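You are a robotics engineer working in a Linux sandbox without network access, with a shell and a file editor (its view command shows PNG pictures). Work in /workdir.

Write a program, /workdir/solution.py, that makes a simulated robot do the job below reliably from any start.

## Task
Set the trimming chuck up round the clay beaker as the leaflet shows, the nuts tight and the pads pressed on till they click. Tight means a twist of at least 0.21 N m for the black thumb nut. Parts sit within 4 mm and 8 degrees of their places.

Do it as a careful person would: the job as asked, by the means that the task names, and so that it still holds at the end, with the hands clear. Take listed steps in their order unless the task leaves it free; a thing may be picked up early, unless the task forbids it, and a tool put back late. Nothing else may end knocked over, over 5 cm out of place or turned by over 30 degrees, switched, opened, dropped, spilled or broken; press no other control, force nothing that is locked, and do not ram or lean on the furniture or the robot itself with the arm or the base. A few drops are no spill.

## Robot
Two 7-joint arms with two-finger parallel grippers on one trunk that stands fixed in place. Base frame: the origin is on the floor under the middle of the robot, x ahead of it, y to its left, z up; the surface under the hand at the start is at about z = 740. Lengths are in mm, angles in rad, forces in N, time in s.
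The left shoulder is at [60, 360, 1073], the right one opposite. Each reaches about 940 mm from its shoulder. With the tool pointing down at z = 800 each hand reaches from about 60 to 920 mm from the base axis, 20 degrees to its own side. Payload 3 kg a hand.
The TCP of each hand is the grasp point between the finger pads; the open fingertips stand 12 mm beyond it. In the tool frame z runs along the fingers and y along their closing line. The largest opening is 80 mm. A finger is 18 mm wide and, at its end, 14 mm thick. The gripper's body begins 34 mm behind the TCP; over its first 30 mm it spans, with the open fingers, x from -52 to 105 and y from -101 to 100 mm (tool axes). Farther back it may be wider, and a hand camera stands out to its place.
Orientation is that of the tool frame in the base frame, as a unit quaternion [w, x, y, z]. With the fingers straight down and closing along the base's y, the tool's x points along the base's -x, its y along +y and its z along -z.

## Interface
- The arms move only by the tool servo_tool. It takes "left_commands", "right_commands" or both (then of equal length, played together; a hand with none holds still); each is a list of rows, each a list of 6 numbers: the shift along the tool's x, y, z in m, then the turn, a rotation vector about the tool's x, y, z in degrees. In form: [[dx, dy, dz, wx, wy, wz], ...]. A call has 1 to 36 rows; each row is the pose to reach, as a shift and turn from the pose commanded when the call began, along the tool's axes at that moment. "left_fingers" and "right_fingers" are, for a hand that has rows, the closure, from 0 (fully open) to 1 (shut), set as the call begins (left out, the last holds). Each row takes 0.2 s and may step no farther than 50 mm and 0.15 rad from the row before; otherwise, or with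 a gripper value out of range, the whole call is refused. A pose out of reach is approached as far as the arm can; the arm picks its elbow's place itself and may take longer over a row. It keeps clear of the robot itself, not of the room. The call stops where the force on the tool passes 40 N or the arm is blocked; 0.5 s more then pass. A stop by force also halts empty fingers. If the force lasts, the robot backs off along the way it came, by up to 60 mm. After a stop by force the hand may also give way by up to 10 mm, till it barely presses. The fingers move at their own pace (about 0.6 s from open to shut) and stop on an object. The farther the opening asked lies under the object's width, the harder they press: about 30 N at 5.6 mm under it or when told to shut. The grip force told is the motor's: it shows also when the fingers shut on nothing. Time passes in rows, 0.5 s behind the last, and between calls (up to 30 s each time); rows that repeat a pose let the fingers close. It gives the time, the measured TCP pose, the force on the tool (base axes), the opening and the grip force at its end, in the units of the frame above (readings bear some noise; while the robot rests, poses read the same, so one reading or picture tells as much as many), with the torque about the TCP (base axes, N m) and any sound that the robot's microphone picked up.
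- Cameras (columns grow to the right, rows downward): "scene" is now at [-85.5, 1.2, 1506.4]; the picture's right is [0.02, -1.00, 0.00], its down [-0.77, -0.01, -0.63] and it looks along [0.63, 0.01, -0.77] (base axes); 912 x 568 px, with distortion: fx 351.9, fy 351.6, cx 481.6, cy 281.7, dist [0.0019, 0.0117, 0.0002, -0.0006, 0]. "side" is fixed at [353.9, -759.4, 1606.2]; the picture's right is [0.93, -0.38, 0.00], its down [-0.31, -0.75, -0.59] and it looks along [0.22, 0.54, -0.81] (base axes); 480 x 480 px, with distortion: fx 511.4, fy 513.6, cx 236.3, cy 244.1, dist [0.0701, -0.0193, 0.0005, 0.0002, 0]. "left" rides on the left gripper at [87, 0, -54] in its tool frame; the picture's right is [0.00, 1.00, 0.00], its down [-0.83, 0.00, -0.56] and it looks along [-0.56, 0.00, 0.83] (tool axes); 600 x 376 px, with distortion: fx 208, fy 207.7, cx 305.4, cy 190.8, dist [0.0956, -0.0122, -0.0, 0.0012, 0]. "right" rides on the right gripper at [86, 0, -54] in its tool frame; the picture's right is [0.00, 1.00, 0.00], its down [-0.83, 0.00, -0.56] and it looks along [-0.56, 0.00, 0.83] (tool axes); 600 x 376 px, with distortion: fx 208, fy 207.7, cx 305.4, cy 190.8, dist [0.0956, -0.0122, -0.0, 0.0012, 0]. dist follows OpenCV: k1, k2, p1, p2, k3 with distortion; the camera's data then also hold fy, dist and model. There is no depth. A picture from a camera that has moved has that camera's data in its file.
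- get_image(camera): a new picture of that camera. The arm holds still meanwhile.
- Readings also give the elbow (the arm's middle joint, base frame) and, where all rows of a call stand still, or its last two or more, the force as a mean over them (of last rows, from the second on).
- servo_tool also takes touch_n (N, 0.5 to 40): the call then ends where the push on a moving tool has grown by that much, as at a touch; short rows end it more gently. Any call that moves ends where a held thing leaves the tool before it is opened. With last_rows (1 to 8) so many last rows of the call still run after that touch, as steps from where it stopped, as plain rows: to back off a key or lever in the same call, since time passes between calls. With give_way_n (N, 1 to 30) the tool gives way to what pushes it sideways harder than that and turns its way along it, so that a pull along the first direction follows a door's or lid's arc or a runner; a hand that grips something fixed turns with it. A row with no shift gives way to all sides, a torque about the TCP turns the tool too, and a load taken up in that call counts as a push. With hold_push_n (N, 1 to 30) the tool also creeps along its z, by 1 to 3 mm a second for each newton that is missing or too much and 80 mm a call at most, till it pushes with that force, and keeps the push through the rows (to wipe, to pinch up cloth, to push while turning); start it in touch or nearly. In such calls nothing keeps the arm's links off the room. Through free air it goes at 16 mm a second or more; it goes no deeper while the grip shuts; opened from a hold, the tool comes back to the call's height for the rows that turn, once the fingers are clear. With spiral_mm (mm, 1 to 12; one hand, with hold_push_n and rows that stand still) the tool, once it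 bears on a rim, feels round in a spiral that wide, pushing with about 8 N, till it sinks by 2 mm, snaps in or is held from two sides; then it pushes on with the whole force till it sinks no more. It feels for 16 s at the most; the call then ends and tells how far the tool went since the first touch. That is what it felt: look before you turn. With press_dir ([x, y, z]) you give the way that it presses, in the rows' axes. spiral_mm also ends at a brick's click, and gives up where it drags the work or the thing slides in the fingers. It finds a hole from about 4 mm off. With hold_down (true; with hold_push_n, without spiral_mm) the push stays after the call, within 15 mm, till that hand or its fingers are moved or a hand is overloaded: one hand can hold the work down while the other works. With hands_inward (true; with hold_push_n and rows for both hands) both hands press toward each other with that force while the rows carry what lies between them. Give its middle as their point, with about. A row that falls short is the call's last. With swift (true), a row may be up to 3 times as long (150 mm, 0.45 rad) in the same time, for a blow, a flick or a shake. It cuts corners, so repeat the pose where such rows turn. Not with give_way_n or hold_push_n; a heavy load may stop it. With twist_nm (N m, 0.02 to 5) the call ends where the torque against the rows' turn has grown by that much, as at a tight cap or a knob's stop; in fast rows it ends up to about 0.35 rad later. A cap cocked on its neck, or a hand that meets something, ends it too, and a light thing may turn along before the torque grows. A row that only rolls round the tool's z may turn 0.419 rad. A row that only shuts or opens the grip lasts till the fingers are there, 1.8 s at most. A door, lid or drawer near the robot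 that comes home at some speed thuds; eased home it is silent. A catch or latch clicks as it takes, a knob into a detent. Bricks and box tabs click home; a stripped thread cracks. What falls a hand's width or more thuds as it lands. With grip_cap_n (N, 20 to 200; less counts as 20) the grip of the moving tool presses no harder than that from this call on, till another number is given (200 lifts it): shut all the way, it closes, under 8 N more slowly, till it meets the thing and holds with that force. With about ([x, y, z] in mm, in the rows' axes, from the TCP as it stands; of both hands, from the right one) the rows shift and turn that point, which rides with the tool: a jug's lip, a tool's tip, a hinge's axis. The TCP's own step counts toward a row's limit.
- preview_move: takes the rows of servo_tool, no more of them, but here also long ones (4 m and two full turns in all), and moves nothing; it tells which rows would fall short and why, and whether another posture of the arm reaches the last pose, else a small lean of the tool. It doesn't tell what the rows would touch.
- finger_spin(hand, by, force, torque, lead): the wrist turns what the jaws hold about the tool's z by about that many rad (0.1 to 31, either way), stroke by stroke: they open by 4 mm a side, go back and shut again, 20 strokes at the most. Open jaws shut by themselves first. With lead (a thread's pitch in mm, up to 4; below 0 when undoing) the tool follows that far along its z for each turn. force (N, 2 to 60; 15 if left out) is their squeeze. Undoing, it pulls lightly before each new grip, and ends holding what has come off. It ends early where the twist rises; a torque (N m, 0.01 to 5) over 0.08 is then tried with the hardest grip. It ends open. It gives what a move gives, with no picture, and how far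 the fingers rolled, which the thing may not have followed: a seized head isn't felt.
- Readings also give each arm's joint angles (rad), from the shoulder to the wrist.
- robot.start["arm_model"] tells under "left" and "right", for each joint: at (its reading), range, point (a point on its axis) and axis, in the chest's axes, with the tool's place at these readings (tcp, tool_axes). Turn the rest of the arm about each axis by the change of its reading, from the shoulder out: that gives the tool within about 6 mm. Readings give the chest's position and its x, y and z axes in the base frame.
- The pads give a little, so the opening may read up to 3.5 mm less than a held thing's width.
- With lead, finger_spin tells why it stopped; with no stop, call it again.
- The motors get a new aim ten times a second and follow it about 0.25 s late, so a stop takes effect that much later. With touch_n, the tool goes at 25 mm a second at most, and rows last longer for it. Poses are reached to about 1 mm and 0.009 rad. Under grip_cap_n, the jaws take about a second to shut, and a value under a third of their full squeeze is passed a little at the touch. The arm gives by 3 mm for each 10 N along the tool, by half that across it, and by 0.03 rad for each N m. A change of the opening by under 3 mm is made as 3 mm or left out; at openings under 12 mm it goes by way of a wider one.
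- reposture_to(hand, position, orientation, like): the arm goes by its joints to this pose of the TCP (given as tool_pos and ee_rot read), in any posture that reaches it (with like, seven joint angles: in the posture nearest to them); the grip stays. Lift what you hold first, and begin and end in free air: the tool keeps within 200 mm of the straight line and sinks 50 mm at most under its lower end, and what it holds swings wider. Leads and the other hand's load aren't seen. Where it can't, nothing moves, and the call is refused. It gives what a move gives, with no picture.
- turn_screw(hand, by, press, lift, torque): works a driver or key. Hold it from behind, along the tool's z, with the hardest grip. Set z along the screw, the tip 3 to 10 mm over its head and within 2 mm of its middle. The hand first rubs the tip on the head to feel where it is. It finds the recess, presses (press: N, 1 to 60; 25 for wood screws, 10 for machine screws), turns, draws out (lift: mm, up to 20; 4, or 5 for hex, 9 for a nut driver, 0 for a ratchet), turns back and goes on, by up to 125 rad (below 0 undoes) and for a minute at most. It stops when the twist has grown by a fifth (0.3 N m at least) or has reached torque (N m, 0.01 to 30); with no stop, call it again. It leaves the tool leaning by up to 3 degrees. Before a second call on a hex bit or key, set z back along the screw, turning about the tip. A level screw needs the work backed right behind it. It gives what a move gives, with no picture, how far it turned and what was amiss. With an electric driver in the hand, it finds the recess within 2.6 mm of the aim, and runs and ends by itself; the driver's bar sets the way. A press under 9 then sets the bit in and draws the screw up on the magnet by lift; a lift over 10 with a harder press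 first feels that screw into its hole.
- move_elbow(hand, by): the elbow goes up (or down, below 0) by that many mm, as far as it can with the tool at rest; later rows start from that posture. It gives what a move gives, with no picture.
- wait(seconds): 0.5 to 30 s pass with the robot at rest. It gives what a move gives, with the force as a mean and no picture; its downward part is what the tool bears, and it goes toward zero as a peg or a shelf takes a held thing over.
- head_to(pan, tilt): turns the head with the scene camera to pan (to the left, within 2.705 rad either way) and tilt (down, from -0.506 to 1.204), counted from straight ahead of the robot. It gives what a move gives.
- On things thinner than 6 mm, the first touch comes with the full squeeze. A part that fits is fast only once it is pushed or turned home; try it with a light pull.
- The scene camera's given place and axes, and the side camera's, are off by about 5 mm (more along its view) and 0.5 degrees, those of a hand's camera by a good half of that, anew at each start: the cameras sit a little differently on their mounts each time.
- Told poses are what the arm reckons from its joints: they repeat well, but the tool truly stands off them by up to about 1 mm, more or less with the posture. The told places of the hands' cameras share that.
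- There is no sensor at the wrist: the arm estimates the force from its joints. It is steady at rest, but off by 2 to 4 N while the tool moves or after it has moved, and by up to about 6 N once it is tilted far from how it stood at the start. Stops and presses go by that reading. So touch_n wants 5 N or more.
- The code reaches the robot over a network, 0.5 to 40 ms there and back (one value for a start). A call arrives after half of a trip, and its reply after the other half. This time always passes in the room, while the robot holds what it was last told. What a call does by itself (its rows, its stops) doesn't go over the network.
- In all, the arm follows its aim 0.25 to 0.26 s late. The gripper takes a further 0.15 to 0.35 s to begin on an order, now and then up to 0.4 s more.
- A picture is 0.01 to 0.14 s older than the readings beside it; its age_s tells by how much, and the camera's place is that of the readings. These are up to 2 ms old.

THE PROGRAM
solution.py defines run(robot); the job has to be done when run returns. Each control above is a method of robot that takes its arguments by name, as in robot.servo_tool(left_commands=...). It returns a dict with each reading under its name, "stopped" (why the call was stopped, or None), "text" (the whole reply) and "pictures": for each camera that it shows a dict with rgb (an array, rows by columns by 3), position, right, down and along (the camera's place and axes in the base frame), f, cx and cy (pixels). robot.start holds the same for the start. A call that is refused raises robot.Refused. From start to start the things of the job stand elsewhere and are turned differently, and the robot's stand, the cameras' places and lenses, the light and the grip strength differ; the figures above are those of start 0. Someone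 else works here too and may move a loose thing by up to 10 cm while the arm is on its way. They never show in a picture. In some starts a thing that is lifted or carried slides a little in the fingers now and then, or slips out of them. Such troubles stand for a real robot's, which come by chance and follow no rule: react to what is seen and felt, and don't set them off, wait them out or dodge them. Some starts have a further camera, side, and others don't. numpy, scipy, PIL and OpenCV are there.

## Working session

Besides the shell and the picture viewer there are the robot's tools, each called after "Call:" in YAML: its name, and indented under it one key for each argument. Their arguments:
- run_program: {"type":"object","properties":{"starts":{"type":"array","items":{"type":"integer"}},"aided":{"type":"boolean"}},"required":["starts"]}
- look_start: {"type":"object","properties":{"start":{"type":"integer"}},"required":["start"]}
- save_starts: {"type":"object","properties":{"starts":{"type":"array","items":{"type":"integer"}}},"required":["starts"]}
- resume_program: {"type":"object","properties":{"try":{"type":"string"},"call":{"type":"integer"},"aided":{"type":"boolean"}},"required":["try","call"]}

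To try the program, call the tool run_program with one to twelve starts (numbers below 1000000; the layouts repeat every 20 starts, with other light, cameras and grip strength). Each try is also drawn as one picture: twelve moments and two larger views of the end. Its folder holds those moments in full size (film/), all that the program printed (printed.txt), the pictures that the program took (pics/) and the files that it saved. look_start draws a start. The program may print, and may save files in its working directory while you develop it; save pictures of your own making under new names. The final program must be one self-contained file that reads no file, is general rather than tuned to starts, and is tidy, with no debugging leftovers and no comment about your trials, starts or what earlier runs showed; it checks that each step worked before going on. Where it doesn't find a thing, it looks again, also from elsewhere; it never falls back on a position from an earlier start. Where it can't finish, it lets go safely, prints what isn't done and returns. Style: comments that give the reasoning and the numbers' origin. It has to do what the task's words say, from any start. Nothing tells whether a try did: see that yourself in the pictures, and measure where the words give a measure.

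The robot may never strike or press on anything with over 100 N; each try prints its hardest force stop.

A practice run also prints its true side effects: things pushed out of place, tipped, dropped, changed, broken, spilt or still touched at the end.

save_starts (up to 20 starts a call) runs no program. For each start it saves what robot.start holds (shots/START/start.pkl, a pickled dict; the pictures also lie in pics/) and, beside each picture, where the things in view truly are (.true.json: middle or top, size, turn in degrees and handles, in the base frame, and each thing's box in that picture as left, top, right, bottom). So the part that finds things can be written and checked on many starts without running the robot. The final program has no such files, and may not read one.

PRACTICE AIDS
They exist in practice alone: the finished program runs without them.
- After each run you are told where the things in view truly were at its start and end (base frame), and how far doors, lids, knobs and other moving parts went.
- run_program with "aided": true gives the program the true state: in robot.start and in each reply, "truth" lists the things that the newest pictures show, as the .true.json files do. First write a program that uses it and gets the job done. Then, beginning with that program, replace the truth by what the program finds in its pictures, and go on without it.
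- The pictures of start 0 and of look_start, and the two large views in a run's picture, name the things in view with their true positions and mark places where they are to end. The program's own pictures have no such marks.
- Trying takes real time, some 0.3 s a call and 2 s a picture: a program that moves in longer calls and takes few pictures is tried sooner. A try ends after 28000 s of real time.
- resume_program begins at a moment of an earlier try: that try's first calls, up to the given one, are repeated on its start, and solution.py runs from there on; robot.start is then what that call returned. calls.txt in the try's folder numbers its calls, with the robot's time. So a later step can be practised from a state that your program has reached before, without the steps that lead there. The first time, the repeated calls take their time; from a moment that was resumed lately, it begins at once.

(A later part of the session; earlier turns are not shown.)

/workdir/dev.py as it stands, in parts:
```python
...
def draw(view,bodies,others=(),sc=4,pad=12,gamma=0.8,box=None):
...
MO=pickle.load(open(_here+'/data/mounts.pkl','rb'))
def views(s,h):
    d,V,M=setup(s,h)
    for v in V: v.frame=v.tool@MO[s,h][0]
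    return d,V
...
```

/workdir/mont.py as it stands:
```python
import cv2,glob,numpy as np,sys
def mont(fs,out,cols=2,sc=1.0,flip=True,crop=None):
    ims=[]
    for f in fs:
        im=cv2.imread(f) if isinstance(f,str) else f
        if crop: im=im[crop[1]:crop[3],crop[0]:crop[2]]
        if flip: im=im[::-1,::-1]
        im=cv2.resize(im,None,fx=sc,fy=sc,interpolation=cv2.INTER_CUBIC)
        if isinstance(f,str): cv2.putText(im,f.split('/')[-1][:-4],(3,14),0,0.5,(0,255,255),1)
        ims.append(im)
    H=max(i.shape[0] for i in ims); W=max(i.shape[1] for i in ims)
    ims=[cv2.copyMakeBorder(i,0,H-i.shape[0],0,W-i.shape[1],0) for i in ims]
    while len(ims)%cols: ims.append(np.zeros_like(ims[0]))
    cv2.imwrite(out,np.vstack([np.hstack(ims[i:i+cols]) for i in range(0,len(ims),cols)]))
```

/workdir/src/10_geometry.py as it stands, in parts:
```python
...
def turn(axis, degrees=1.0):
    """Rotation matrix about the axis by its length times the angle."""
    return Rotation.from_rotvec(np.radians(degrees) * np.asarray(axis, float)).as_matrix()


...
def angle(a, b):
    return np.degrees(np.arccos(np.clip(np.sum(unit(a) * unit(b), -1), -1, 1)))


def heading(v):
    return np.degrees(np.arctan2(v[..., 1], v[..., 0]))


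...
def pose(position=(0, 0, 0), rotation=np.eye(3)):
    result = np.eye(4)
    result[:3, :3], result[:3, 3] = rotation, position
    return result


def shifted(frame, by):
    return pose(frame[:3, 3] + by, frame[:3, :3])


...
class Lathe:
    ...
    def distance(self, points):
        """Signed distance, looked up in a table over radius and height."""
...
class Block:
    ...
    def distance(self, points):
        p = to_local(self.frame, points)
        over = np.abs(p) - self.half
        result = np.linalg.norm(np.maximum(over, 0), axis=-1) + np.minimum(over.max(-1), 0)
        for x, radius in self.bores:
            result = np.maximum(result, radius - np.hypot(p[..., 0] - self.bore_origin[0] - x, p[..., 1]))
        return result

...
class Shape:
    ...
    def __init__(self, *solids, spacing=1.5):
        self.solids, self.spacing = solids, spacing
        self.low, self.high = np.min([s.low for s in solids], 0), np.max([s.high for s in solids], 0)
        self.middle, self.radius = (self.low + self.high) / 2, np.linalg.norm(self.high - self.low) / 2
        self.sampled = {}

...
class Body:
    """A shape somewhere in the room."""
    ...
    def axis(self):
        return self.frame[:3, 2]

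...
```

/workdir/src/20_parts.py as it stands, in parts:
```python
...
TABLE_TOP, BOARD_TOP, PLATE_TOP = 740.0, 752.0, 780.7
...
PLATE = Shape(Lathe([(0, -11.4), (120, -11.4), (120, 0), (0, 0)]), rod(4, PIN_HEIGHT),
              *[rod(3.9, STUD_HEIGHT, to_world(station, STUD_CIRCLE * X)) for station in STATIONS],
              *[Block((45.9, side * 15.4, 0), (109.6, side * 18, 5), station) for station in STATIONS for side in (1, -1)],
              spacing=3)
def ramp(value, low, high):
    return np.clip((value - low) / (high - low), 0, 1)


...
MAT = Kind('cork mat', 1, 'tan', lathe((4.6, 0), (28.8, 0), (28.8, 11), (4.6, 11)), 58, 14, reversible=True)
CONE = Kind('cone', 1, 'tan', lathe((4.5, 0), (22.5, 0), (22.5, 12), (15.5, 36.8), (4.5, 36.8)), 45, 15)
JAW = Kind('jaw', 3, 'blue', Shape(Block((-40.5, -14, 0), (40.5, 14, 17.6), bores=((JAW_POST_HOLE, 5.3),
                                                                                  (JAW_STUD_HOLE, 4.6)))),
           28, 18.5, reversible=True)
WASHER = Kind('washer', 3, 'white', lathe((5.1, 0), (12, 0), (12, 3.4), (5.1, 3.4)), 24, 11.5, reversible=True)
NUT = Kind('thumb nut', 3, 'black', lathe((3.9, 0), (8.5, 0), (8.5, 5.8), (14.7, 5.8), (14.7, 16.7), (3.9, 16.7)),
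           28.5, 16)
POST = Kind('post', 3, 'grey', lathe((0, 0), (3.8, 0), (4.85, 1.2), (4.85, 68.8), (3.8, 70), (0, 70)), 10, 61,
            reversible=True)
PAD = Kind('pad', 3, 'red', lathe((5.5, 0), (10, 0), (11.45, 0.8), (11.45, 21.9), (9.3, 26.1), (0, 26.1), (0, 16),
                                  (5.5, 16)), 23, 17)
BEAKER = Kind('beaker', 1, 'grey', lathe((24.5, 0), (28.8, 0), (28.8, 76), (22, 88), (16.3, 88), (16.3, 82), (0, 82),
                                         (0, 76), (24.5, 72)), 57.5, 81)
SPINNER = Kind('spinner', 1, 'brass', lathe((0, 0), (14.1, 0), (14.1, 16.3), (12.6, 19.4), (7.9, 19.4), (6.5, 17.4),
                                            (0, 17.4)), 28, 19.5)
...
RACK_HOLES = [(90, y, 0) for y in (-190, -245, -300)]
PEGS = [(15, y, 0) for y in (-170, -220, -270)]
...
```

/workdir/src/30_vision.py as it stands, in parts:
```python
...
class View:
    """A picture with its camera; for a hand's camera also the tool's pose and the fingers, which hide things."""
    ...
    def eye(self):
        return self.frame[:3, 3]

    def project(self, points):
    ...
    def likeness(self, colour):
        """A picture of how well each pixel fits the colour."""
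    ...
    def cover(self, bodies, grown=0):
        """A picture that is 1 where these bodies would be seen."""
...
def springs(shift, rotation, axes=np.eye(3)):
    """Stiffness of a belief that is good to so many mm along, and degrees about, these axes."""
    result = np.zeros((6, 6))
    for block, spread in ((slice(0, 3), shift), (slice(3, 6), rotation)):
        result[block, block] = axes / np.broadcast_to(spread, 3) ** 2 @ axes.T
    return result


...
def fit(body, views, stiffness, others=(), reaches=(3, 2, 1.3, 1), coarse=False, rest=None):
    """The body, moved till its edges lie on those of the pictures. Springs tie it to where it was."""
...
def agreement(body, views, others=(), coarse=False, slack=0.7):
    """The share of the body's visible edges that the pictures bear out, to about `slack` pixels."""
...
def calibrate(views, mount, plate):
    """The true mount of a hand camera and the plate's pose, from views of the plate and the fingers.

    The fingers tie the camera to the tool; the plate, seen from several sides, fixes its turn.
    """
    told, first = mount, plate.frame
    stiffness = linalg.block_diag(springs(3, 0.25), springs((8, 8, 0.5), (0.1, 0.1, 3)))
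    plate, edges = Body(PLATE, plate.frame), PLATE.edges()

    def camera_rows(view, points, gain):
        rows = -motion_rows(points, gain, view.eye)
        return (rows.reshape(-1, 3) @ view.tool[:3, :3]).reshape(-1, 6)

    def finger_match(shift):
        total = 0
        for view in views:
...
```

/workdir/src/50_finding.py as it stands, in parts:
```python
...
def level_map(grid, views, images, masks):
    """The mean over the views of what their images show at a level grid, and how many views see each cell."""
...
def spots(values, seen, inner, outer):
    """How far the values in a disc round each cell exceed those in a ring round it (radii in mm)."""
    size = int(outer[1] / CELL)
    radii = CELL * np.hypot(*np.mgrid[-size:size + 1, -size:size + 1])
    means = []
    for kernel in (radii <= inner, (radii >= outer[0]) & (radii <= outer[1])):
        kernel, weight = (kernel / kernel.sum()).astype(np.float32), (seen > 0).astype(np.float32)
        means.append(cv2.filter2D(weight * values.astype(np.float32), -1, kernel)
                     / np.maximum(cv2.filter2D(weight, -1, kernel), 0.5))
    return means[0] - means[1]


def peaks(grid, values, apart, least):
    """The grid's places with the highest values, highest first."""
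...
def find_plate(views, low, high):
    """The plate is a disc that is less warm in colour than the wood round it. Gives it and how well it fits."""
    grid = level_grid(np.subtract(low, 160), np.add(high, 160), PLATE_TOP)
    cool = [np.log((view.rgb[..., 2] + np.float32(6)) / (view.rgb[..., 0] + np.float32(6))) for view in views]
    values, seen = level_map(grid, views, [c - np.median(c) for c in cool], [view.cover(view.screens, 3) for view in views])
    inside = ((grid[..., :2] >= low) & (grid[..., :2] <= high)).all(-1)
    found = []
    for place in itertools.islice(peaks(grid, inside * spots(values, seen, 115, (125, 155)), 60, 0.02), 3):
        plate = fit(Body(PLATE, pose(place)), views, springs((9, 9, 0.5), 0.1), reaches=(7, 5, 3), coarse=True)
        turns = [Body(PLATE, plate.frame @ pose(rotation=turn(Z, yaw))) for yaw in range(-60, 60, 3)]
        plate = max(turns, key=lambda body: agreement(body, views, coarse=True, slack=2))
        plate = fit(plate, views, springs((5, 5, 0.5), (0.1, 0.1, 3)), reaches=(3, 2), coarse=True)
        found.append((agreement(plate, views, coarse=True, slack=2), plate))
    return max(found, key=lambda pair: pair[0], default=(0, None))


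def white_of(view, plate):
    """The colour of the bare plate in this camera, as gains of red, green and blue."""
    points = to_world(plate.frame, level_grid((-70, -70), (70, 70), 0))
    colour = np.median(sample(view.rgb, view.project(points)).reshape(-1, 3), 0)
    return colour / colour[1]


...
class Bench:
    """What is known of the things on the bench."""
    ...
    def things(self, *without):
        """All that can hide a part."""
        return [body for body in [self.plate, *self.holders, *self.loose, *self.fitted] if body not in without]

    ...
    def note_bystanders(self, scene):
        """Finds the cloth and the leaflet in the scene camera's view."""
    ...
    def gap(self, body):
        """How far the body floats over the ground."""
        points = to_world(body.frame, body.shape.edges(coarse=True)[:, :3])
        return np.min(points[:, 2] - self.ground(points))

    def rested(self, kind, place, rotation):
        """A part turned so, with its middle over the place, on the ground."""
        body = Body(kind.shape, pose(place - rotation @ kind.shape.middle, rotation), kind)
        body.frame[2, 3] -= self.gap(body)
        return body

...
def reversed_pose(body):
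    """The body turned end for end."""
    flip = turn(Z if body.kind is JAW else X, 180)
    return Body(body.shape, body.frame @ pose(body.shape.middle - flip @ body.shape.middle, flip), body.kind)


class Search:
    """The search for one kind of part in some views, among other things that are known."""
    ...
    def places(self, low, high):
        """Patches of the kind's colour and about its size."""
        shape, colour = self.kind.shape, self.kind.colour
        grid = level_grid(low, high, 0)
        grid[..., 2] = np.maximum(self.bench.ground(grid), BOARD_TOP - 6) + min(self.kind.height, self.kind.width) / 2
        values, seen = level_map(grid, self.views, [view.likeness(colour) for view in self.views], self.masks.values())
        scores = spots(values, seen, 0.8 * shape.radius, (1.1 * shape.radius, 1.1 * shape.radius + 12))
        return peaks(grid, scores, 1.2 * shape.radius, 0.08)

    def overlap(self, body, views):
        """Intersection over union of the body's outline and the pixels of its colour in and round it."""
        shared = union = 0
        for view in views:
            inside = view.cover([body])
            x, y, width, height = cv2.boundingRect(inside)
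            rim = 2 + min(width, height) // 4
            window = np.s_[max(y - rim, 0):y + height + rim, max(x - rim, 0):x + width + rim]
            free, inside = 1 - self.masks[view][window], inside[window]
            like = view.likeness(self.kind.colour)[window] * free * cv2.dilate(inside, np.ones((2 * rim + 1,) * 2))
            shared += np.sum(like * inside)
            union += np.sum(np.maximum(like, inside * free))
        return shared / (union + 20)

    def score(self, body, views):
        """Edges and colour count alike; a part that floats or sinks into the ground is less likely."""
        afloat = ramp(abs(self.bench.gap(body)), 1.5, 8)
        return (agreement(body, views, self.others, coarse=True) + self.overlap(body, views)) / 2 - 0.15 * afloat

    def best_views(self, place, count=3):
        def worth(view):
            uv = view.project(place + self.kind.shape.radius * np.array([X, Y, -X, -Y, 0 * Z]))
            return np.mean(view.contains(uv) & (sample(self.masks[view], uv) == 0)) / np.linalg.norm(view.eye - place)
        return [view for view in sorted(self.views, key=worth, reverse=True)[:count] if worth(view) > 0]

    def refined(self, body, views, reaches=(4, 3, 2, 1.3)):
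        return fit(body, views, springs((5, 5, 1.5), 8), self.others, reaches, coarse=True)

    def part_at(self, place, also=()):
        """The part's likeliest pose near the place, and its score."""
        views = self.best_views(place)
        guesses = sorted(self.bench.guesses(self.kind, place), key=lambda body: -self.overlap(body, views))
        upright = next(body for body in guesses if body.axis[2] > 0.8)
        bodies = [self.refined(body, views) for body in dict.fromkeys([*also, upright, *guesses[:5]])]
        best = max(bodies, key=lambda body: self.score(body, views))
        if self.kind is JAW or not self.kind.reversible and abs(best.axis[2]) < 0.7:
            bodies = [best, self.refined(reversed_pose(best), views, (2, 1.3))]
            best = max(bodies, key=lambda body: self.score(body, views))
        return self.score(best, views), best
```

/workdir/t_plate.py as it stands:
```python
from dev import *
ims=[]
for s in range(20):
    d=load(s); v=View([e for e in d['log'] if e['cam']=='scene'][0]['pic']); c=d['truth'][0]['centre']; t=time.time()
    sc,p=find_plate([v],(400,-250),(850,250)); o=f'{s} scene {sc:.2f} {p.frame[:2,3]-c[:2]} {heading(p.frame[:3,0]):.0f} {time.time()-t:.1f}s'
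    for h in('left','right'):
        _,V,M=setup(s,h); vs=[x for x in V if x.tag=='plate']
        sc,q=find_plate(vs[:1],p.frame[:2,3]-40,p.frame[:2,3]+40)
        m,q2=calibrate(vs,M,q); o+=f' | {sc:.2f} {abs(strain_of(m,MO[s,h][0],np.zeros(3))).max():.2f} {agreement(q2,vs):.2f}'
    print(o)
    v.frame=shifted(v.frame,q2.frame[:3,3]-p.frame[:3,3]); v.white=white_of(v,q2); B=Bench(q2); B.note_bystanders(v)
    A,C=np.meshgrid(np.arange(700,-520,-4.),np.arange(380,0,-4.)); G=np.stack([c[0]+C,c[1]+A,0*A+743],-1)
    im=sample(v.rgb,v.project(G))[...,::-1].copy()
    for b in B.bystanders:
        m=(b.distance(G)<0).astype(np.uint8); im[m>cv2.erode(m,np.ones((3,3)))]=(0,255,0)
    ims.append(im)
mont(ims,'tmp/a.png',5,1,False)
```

View /workdir/tmp/a.png

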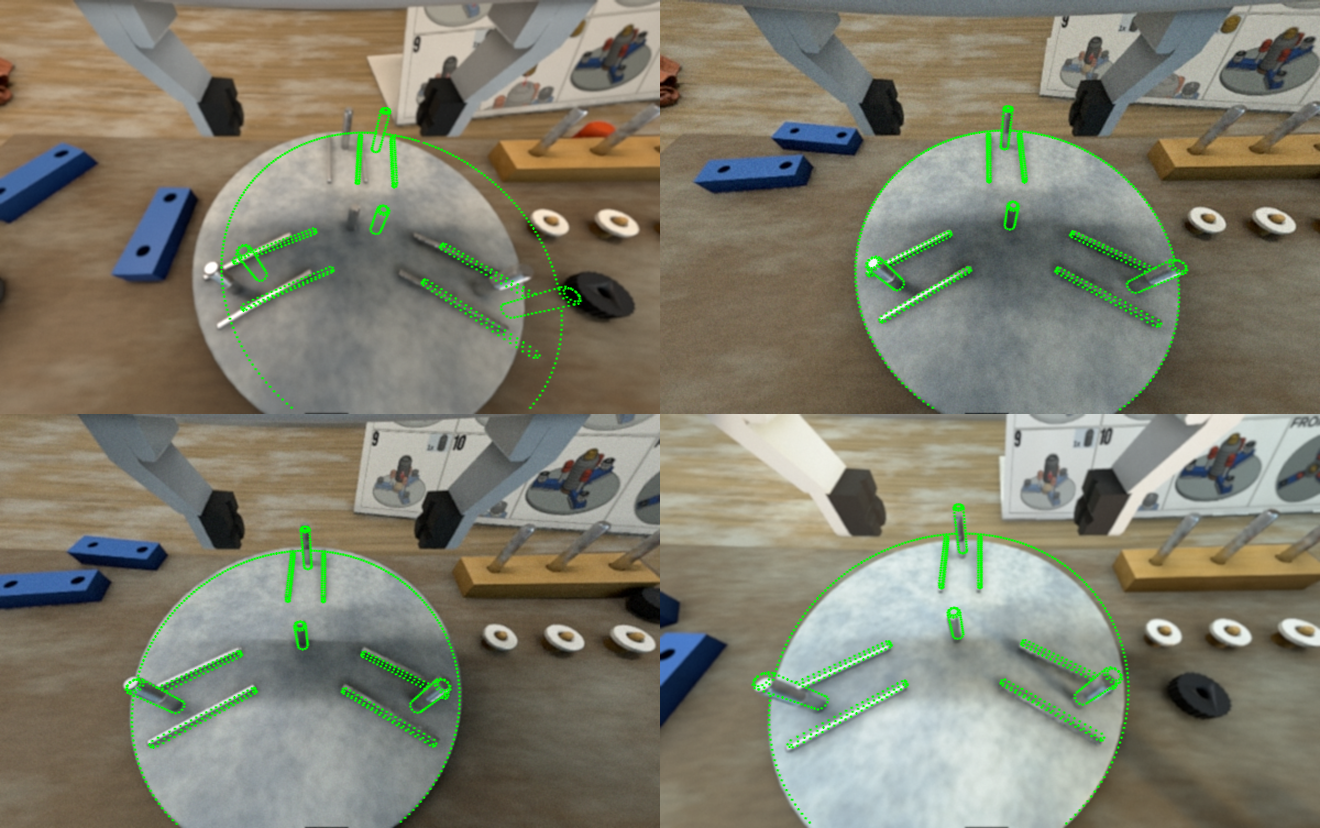

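```bash
cd /workdir && python - <<'E'
s=open('src/50_finding.py').read()
s=s.replace('''    """How far the values in a disc round each cell exceed those in a ring round it (radii in mm)."""''','''    """How far the values in an inner ring round each cell exceed those in an outer one (pairs of radii)."""''')
s=s.replace('''    for kernel in (radii <= inner, (radii >= outer[0]) & (radii <= outer[1])):
''','''    for start, end in (inner, outer):
        kernel = (radii >= start) & (radii <= end)
''')
s=s.replace('''    """The plate is a disc that is less warm in colour than the wood round it. Gives it and how well it fits."""''','''    """The plate is a disc that gives more blue light than the wood round it. Gives how well it fits, and it."""''')
s=s.replace('''    cool = [np.log((view.rgb[..., 2] + np.float32(6)) / (view.rgb[..., 0] + np.float32(6))) for view in views]
    values, seen = level_map(grid, views, [c - np.median(c) for c in cool], [view.cover(view.screens, 3) for view in views])
''','''    blues = [np.log(view.rgb[..., 2] + np.float32(6)) for view in views]
    values, seen = level_map(grid, views, [blue - np.median(blue) for blue in blues],
                             [view.cover(view.screens, 3) for view in views])
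''')
s=s.replace("spots(values, seen, 115, (125, 155)), 60, 0.02), 3)","spots(values, seen, (100, 119), (121, 140)), 40, 0.02), 3)")
s=s.replace("springs((9, 9, 0.5), 0.1), reaches=(7, 5, 3)","springs((9, 9, 0.01), 0.01), reaches=(7, 5, 3)").replace("springs((5, 5, 0.5), (0.1, 0.1, 3))","springs((5, 5, 0.01), (0.01, 0.01, 3))")
s=s.replace("spots(values, seen, 0.8 * shape.radius,","spots(values, seen, (0, 0.8 * shape.radius),")
open('src/50_finding.py','w').write(s)
s=open('src/30_vision.py').read()
s=s.replace("told, first = mount, plate.frame","told, first = mount, pose((*plate.frame[:2, 3], PLATE_TOP), turn(Z, heading(plate.frame[:3, 0])))")
s=s.replace("springs((8, 8, 0.5), (0.1, 0.1, 3)))\n    plate, edges = Body(PLATE, plate.frame)","springs((8, 8, 0.07), (0.03, 0.03, 3)))\n    plate, edges = Body(PLATE, first)")
open('src/30_vision.py','w').write(s)
s=open('src/10_geometry.py').read()
s=s.replace("self.middle, self.radius = (self.low + self.high) / 2, np.linalg.norm(self.high - self.low) / 2","self.middle, self.radius = (self.low + self.high) / 2, np.linalg.norm(self.high - self.low) / 2")
open('src/10_geometry.py','w').write(s)
s=open('t_plate.py').read().replace("vs[:1]","vs")
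open('t_plate.py','w').write(s)
s=open('src/50_finding.py').read()
s=s.replace("scores = spots(values, seen, (0, 0.8 * shape.radius), (1.1 * shape.radius, 1.1 * shape.radius + 12))\n        return peaks(grid, scores, 1.2 * shape.radius, 0.08)",
"size = max(self.kind.width, (shape.high - shape.low).max()) / 2\n        return peaks(grid, spots(values, seen, (0, size), (size + 5, size + 17)), size + 5, 0.08)")
open('src/50_finding.py','w').write(s)
E
cat > t_find.py <<'E'
from dev import *
WORD={MAT:'mat',CONE:'cone',JAW:'jaw',WASHER:'washer',NUT:'nut',POST:'post',PAD:'pad',BEAKER:'beaker',SPINNER:'spinner'}
def scene_of(s):
    V=[]
    for h in('left','right'):
        d,vs=views(s,h); w=white_of([v for v in vs if v.tag=='plate'][0],Body(PLATE,MO[s,h][1]))
        for v in vs: v.white=w
        V+=vs
    B=Bench(Body(PLATE,MO[s,'left'][1])); v=View([e for e in d['log'] if e['cam']=='scene'][0]['pic'])
    _,p=find_plate([v],B.board[:2,3]-40,B.board[:2,3]+40); v.frame=shifted(v.frame,B.plate.frame[:3,3]-p.frame[:3,3]); v.white=white_of(v,B.plate); B.note_bystanders(v)
    return d,B,V
if __name__=='__main__':
  for s in map(int,sys.argv[1:]):
    d,B,V=scene_of(s); S=[v for v in V if v.tag in('survey','plate')]; t0=time.time(); o=''
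    B.loose=[Body(POST.shape,B.board@pose(p),POST) for p in RACK_HOLES]+[Body(WASHER.shape,B.board@pose(p)@pose(12*Z),WASHER) for p in PEGS]
    for k in(JAW,PAD,SPINNER,CONE,MAT,BEAKER,NUT):
        se=Search(B,k,S,B.things())
        c=[se.part_at(p) for p in itertools.islice((p for p in se.places(B.board[:2,3]+(-240,-500),B.board[:2,3]+(190,560)) if min(b.distance(p[None])[0] for b in B.bystanders)>0),k.count+2)]
        c.sort(key=lambda x:-x[0]); B.loose+=[b for _,b in c[:k.count]]
        o+=f' {WORD[k][:3]} '+','.join(f'{100*x:.0f}' for x,_ in c[:k.count])+'/'+(f'{100*c[k.count][0]:.0f}' if len(c)>k.count else '')
    for t in d['truth'][1:]:
        bs=[b for b in B.loose if t['name'].endswith(WORD[b.kind])]
        if not bs: o+=' MISS '+t['name']; continue
        b=min(bs,key=lambda b:np.linalg.norm(b.middle-t['centre'])); e=np.linalg.norm(b.middle-t['centre']); tl=angle(b.axis,Z)
        ye=abs((heading(b.frame[:3,0])-t['yaw']+180)%360-180) if b.kind is JAW else 0
        if e>2.5 or abs(tl-t['tilt'])>6 or ye>5: o+=f" !{WORD[b.kind]} e{e:.0f} tilt {tl:.0f}/{t['tilt']} y{ye:.0f}"
    print(s,f'{time.time()-t0:.0f}s',o,[(WORD[b.kind],round(angle(b.axis,Z))) for b in B.loose if b.kind in(NUT,PAD) and angle(b.axis,Z)>8],flush=True)
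    pickle.dump([(WORD[b.kind],b.frame) for b in B.loose],open(f'data/found{s}.pkl','wb'))
E
export OMP_NUM_THREADS=1 OPENBLAS_NUM_THREADS=1; python t_plate.py > tmp/o1.txt & python t_find.py 0 1 2 3 4 5 6; wait; cut -c1-100 tmp/o1.txt | sed 's/scene//'
```

```text
0 7s  jaw 87,87,47/37 pad 79,75,72/38 spi 80/30 con 73/47 mat 82/22 bea 66/34 nut 77,64,63/24 !jaw e14 tilt 9/0 y24 !spinner e2 tilt 178/0 y0 [('pad', 88)]
1 6s  jaw 88,86,85/33 pad 82,81,79/32 spi 79/27 con 75/42 mat 83/32 bea 76/49 nut 74,67,66/24 !spinner e2 tilt 179/0 y0 [('nut', 60), ('nut', 21)]
2 5s  jaw 87,85,83/36 pad 77,76,73/35 spi 76/25 con 71/42 mat 80/37 bea 45/43 nut 72,72,70/32 !beaker e492 tilt 92/0 y0 !spinner e2 tilt 179/0 y0 []
3 6s  jaw 80,54,46/38 pad 79,74,64/39 spi 77/23 con 72/46 mat 78/35 bea 45/43 nut 76,71,65/32 !jaw e10 tilt 80/0 y175 !jaw e13 tilt 22/0 y12 !beaker e504 tilt 92/0 y0 !spinner e3 tilt 178/0 y0 []
4 6s  jaw 87,86,82/33 pad 76,71,65/34 spi 81/30 con 80/42 mat 83/42 bea 75/44 nut 69,60,51/36 !spinner e1 tilt 179/0 y0 [('nut', 21)]
5 6s  jaw 82,79,41/40 pad 79,78,77/34 spi 79/27 con 72/43 mat 85/35 bea 51/43 nut 77,75,65/39 !jaw e4 tilt 1/0 y1 !jaw e14 tilt 91/0 y160 !beaker e23 tilt 88/0 y0 !spinner e2 tilt 179/0 y0 [('nut', 22)]
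6 6s  jaw 90,85,78/41 pad 83,81,81/33 spi 77/24 con 69/43 mat 83/25 bea 54/45 nut 78,74,52/22 !beaker e6 tilt 179/0 y0 !spinner e2 tilt 179/0 y0 []
0  0.76 [ 0.36 11.42] 1 2.1s | 0.51 0.23 0.68 | 0.57 0.26 0.57
1  0.75 [ 8.98 -6.43] -0 2.1s | 0.59 0.19 0.64 | 0.53 0.26 0.65
2  0.74 [15.42 14.39] 0 2.1s | 0.53 0.25 0.61 | 0.63 0.57 0.68
3  0.75 [7.4  3.33] 0 2.1s | 0.42 0.38 0.61 | 0.46 0.25 0.59
4  0.73 [12.14 -5.24] 1 2.1s | 0.66 0.26 0.65 | 0.51 0.39 0.63
5  0.78 [10.42  2.83] 0 2.1s | 0.56 0.26 0.66 | 0.51 0.22 0.60
6  0.72 [ 3.66 -0.39] -0 2.0s | 0.61 0.24 0.66 | 0.59 0.34 0.68
7  0.74 [ 5.   -3.75] -0 2.2s | 0.60 0.27 0.63 | 0.68 0.19 0.63
8  0.76 [4.38 3.37] 0 2.3s | 0.55 0.25 0.67 | 0.58 0.26 0.60
9  0.70 [4.66 4.18] 0 2.0s | 0.62 0.26 0.67 | 0.57 0.22 0.63
10  0.73 [ 1.65 -5.63] 0 2.2s | 0.47 0.43 0.58 | 0.42 0.98 0.53
11  0.73 [-1.09  6.07] -0 2.3s | 0.55 0.34 0.59 | 0.52 0.22 0.64
12  0.79 [0.32 3.91] 0 2.4s | 0.45 0.47 0.52 | 0.53 0.53 0.65
13  0.71 [-1.62  5.75] 0 2.3s | 0.51 0.29 0.53 | 0.63 0.50 0.64
14  0.71 [-0.13 -4.9 ] 0 1.9s | 0.59 0.27 0.64 | 0.58 0.19 0.65
15  0.77 [ 0.19 -0.35] -0 2.1s | 0.45 0.27 0.67 | 0.49 0.35 0.70
16  0.79 [10.36 -0.7 ] -0 2.0s | 0.57 0.22 0.50 | 0.43 0.56 0.69
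17  0.75 [-10.13  -4.06] 0 2.4s | 0.59 0.22 0.62 | 0.52 0.34 0.62
18  0.74 [-4.18  3.23] -0 2.2s | 0.47 0.26 0.53 | 0.74 0.29 0.65
19  0.78 [10.08  4.36] 0 2.6s | 0.46 0.46 0.56 | 0.65 0.36 0.64
```

```bash
cd /workdir && python - <<'E'
s=open('src/50_finding.py').read()
a=s.index('    def overlap(self'); b=s.index('    def score(self')
s=s[:a]+'''    def patches(self, body, view):
        """In a window round the body: the pixels of its outline, and those of its colour in or near that."""
        inside = view.cover([body])
        x, y, width, height = cv2.boundingRect(inside)
        rim = 2 + min(width, height) // 4
        window = np.s_[max(y - rim, 0):y + height + rim, max(x - rim, 0):x + width + rim]
        free, near = 1 - self.masks[view][window], cv2.dilate(inside[window], np.ones((2 * rim + 1,) * 2))
        return np.float32(inside[window] * free), view.likeness(self.kind.colour)[window] * free * near

    def overlap(self, body, views):
        """Intersection over union of the two patches."""
        patches = [self.patches(body, view) for view in views]
        return sum(np.sum(a * b) for a, b in patches) / (sum(np.sum(np.maximum(a, b)) for a, b in patches) + 20)

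    def centred(self, body, views):
        """The body, slid over the ground till the middles of the two patches meet."""
        for _ in range(6):
            rows, offsets = [1e-3 * np.eye(2)], [np.zeros(2)]
            for view in views:
                moments = [cv2.moments(patch) for patch in self.patches(body, view)]
                if min(m['m00'] for m in moments) > 10:
                    outline, colour = (np.array([m['m10'], m['m01']]) / m['m00'] for m in moments)
                    rows.append(np.transpose(view.project(body.middle + [X, Y]) - view.project(body.middle)))
                    offsets.append(colour - outline)
            step = np.linalg.lstsq(np.vstack(rows), np.concatenate(offsets), rcond=None)[0]
            body = self.bench.rested(self.kind, body.middle + (*step, 0), body.frame[:3, :3])
            if np.linalg.norm(step) < 1:
                break
        return body

'''+s[b:]
a=s.index('    def part_at(self')
s=s[:a]+'''    def part_at(self, place, also=()):
        """How well the part's likeliest pose near the place fits, and the part in that pose."""
        views = self.best_views(place)
        for _ in range(2):
            guesses = sorted(self.bench.guesses(self.kind, place), key=lambda body: -self.overlap(body, views))
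            upright = next(body for body in guesses if body.axis[2] > 0.99)
            guesses = [self.centred(body, views) for body in dict.fromkeys([upright, *guesses[:5]])]
            place = max(guesses, key=lambda body: self.overlap(body, views)).middle
        best = max([self.refined(body, views) for body in [*also, *guesses]], key=lambda body: self.score(body, views))
        if self.kind is JAW or not self.kind.reversible and abs(best.axis[2]) < 0.7:
            bodies = [best, self.refined(reversed_pose(best), views, (2, 1.3))]
            best = max(bodies, key=lambda body: self.score(body, views))
        return self.score(best, views), best
'''
s=s.replace('''        """Edges and colour count alike; a part that floats or sinks into the ground is less likely."""
        afloat = ramp(abs(self.bench.gap(body)), 1.5, 8)
        return (agreement(body, views, self.others, coarse=True) + self.overlap(body, views)) / 2 - 0.15 * afloat''','''        """Edges and colour count alike. A part is unlikely to float, to sink into the ground or to stand on its head."""
        doubt = 0.15 * ramp(abs(self.bench.gap(body)), 1.5, 8) + 0.05 * (body.axis[2] < -0.7)
        return (agreement(body, views, self.others, coarse=True) + self.overlap(body, views)) / 2 - doubt''')
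s=s.replace("size = max(self.kind.width, (shape.high - shape.low).max()) / 2\n        return peaks(grid, spots(values, seen, (0, size), (size + 5, size + 17)), size + 5, 0.08)",
"scores = spots(values, seen, (0, self.kind.width / 2), (shape.radius, shape.radius + 12))\n        return peaks(grid, scores, shape.radius, 0.08)")
open('src/50_finding.py','w').write(s)
s=open('t_find.py').read()
a=s.index("        se=Search"); b=s.index("    for t in d['truth']")
s=s[:a]+'''        o+=' '+WORD[k][:3]+' '
        for i in range(k.count):
            se=Search(B,k,S,B.things()); c=[]
            for p in itertools.islice((p for p in se.places(B.board[:2,3]+(-240,-500),B.board[:2,3]+(190,560)) if min(b.distance(p[None])[0] for b in B.bystanders)>0),4):
                c.append(se.part_at(p))
                if c[-1][0]>0.6: break
            x,b=max(c,key=lambda x:x[0]); B.loose.append(b); o+=f'{100*x:.0f}'+'*'*(len(c)-1)+','
'''+s[b:]
open('t_find.py','w').write(s)
E
export OMP_NUM_THREADS=1 OPENBLAS_NUM_THREADS=1; python t_find.py 0 1 2 3 4 5 6 7 8 9 > tmp/o1.txt & python t_find.py 10 11 12 13 14 15 16 17 18 19 > tmp/o2.txt; wait; cat tmp/o1.txt tmp/o2.txt
python - <<'E'
from t_find import *
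ims=[]
for s in(2,6,14):
    d,B,V=scene_of(s); t=[t for t in d['truth'] if 'spinner' in t['name']][0]; vs=[v for v in V if 'spinner' in v.tag]
    b=fit(Body(SPINNER.shape,pose((*t['centre'][:2],752))),vs,springs((3,3,.1),.1)); im=draw(vs[0],[b],sc=-250,pad=5); ims.append(im)
    v=vs[0]; uv=v.project(b.middle).astype(int); ims.append(cv2.resize(v.rgb[uv[1]-25:uv[1]+25,uv[0]-25:uv[0]+25][::-1,::-1,::-1],None,fx=5,fy=5,interpolation=cv2.INTER_CUBIC))
mont(ims,'tmp/a.png',6,1,False)
E
```

```text
0 6s  jaw 87,88,86, pad 79,73,75, spi 75, con 73*, mat 82, bea 67*, nut 64,77,63, [('pad', 91)]
1 5s  jaw 86,88,85, pad 78,82,81, spi 75, con 75*, mat 83, bea 76, nut 74,67,66, [('nut', 60), ('nut', 21)]
2 5s  jaw 85,87,85, pad 77,77,73, spi 72, con 71*, mat 77, bea 45***, nut 72,72,70, !jaw e3 tilt 0/0 y0 !beaker e469 tilt 89/0 y0 []
3 6s  jaw 75,80,83, pad 79,74,64, spi 72, con 72*, mat 78, bea 42***, nut 71,76,65, !beaker e769 tilt 90/0 y0 []
4 6s  jaw 86,82,87, pad 64,76,75, spi 76, con 80*, mat 84, bea 56***, nut 60,69,55***, !beaker e4 tilt 3/0 y0 !spinner e1 tilt 179/0 y0 [('nut', 22)]
5 5s  jaw 83,82,88, pad 77,79,78, spi 76, con 72*, mat 85, bea 78, nut 77,75,65, [('nut', 22)]
6 6s  jaw 85,90,85, pad 81,82,80, spi 74, con 69*, mat 83, bea 74, nut 78,74,52***, []
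7 6s  jaw 85,81,79, pad 78,67,78, spi 74, con 73*, mat 80, bea 72, nut 73,67*,58***, [('pad', 86)]
8 5s  jaw 88,90,82, pad 74,77,69, spi 76, con 76*, mat 83, bea 66*, nut 67,69,73, [('pad', 88)]
9 8s  jaw 86,85,87, pad 77,78,79, spi 76, con 58***, mat 77, bea 44***, nut 72,72,50***, !jaw e4 tilt 0/0 y0 !cone e5 tilt 18/0 y0 !beaker e333 tilt 91/0 y0 [('nut', 29)]
10 6s  jaw 82,82,88, pad 75,78,70, spi 73, con 71*, mat 78, bea 63*, nut 65,69,67, !spinner e2 tilt 178/0 y0 []
11 6s  jaw 82,78,84, pad 73,78,82, spi 72, con 75*, mat 81, bea 53***, nut 76,69,70, !beaker e7 tilt 11/0 y0 []
12 5s  jaw 82,85,71, pad 82,78,79, spi 73, con 66*, mat 78, bea 70, nut 66,72,67, [('pad', 99)]
13 5s  jaw 83,84,81, pad 76,77,73, spi 75, con 68*, mat 78, bea 63, nut 68,73,71, !beaker e4 tilt 84/89 y0 !spinner e1 tilt 178/0 y0 []
14 5s  jaw 88,84,88, pad 79,79,80, spi 76, con 72*, mat 84, bea 76, nut 72,77,74, []
15 5s  jaw 86,88,84, pad 80,67,79, spi 77, con 43***, mat 81, bea 70, nut 64,73,67, !cone e4 tilt 106/0 y0 []
16 5s  jaw 77,74,86, pad 80,70,77, spi 77, con 54***, mat 67, bea 71, nut 70,65,70, [('nut', 20)]
17 7s  jaw 76,83,88, pad 78,74,79, spi 76, con 58***, mat 78, bea 65, nut 76,59***,43***, [('nut', 90), ('nut', 65)]
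18 6s  jaw 85,73,63, pad 77,72,78, spi 71, con 65*, mat 81, bea 58***, nut 68,71,71, !jaw e3 tilt 5/0 y0 !beaker e3 tilt 2/0 y0 []
19 7s  jaw 77,80*,57**, pad 77,74,76, spi 73, con 68*, mat 80, bea 55***, nut 75,76,67, !jaw e3 tilt 1/0 y0 !jaw e8 tilt 18/18 y180 !mat e3 tilt 1/0 y0 []
```

View /workdir/tmp/a.png

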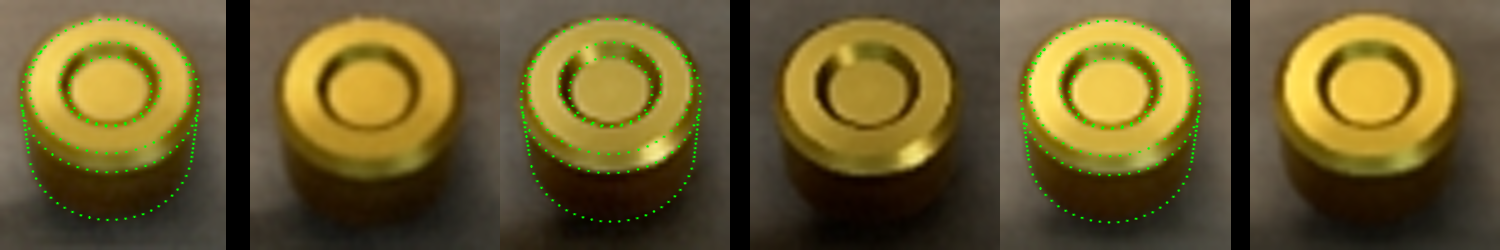

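```bash
cd /workdir && export OMP_NUM_THREADS=1 OPENBLAS_NUM_THREADS=1; python - <<'E'
from t_find import *
ims=[]
for s,k in((2,BEAKER),(9,BEAKER),(15,CONE)):
    d,B,V=scene_of(s); S=[v for v in V if v.tag in('survey','plate')]; c=[t for t in d['truth'] if WORD[k] in t['name']][0]['centre']
    se=Search(B,k,S,B.things()); print(s,c,[p[:2].round() for p in itertools.islice(se.places(B.board[:2,3]+(-240,-500),B.board[:2,3]+(190,560)),6)])
    x,b=se.part_at(np.array(c)); print(x,b.middle,b.axis)
    v=S[0]; ims+=[v.rgb[::-1,::-1,::-1].copy(),np.dstack([(v.likeness(k.colour)*255*(1-.7*se.masks[v])).astype(np.uint8)[::-1,::-1]]*3)]
mont(ims,'tmp/a.png',2,.8,False)
E
```

```text
2 [454.0, 367.0, 796.0] [array([ 375., -126.]), array([375., -66.]), array([375., 171.]), array([375., 231.]), array([453., 366.]), array([375., 291.])]
0.3923974898018613 [439.89 367.68 804.93] [-0.29  0.29  0.91]
9 [340.0, 300.0, 796.0] [array([ 276., -145.]), array([276., 182.]), array([276., -49.]), array([ 705., -193.]), array([705., -61.]), array([ 705., -376.])]
0.3991378588385928 [314.67 310.57 781.23] [-0.96  0.29  0.03]
15 [497.0, 176.0, 771.0] [array([489., 100.]), array([498., 178.]), array([702., 484.]), array([768., 379.]), array([498., 139.]), array([708., 421.])]
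0.43643415948173764 [497.14 174.37 771.08] [-0.04  0.98 -0.17]
```

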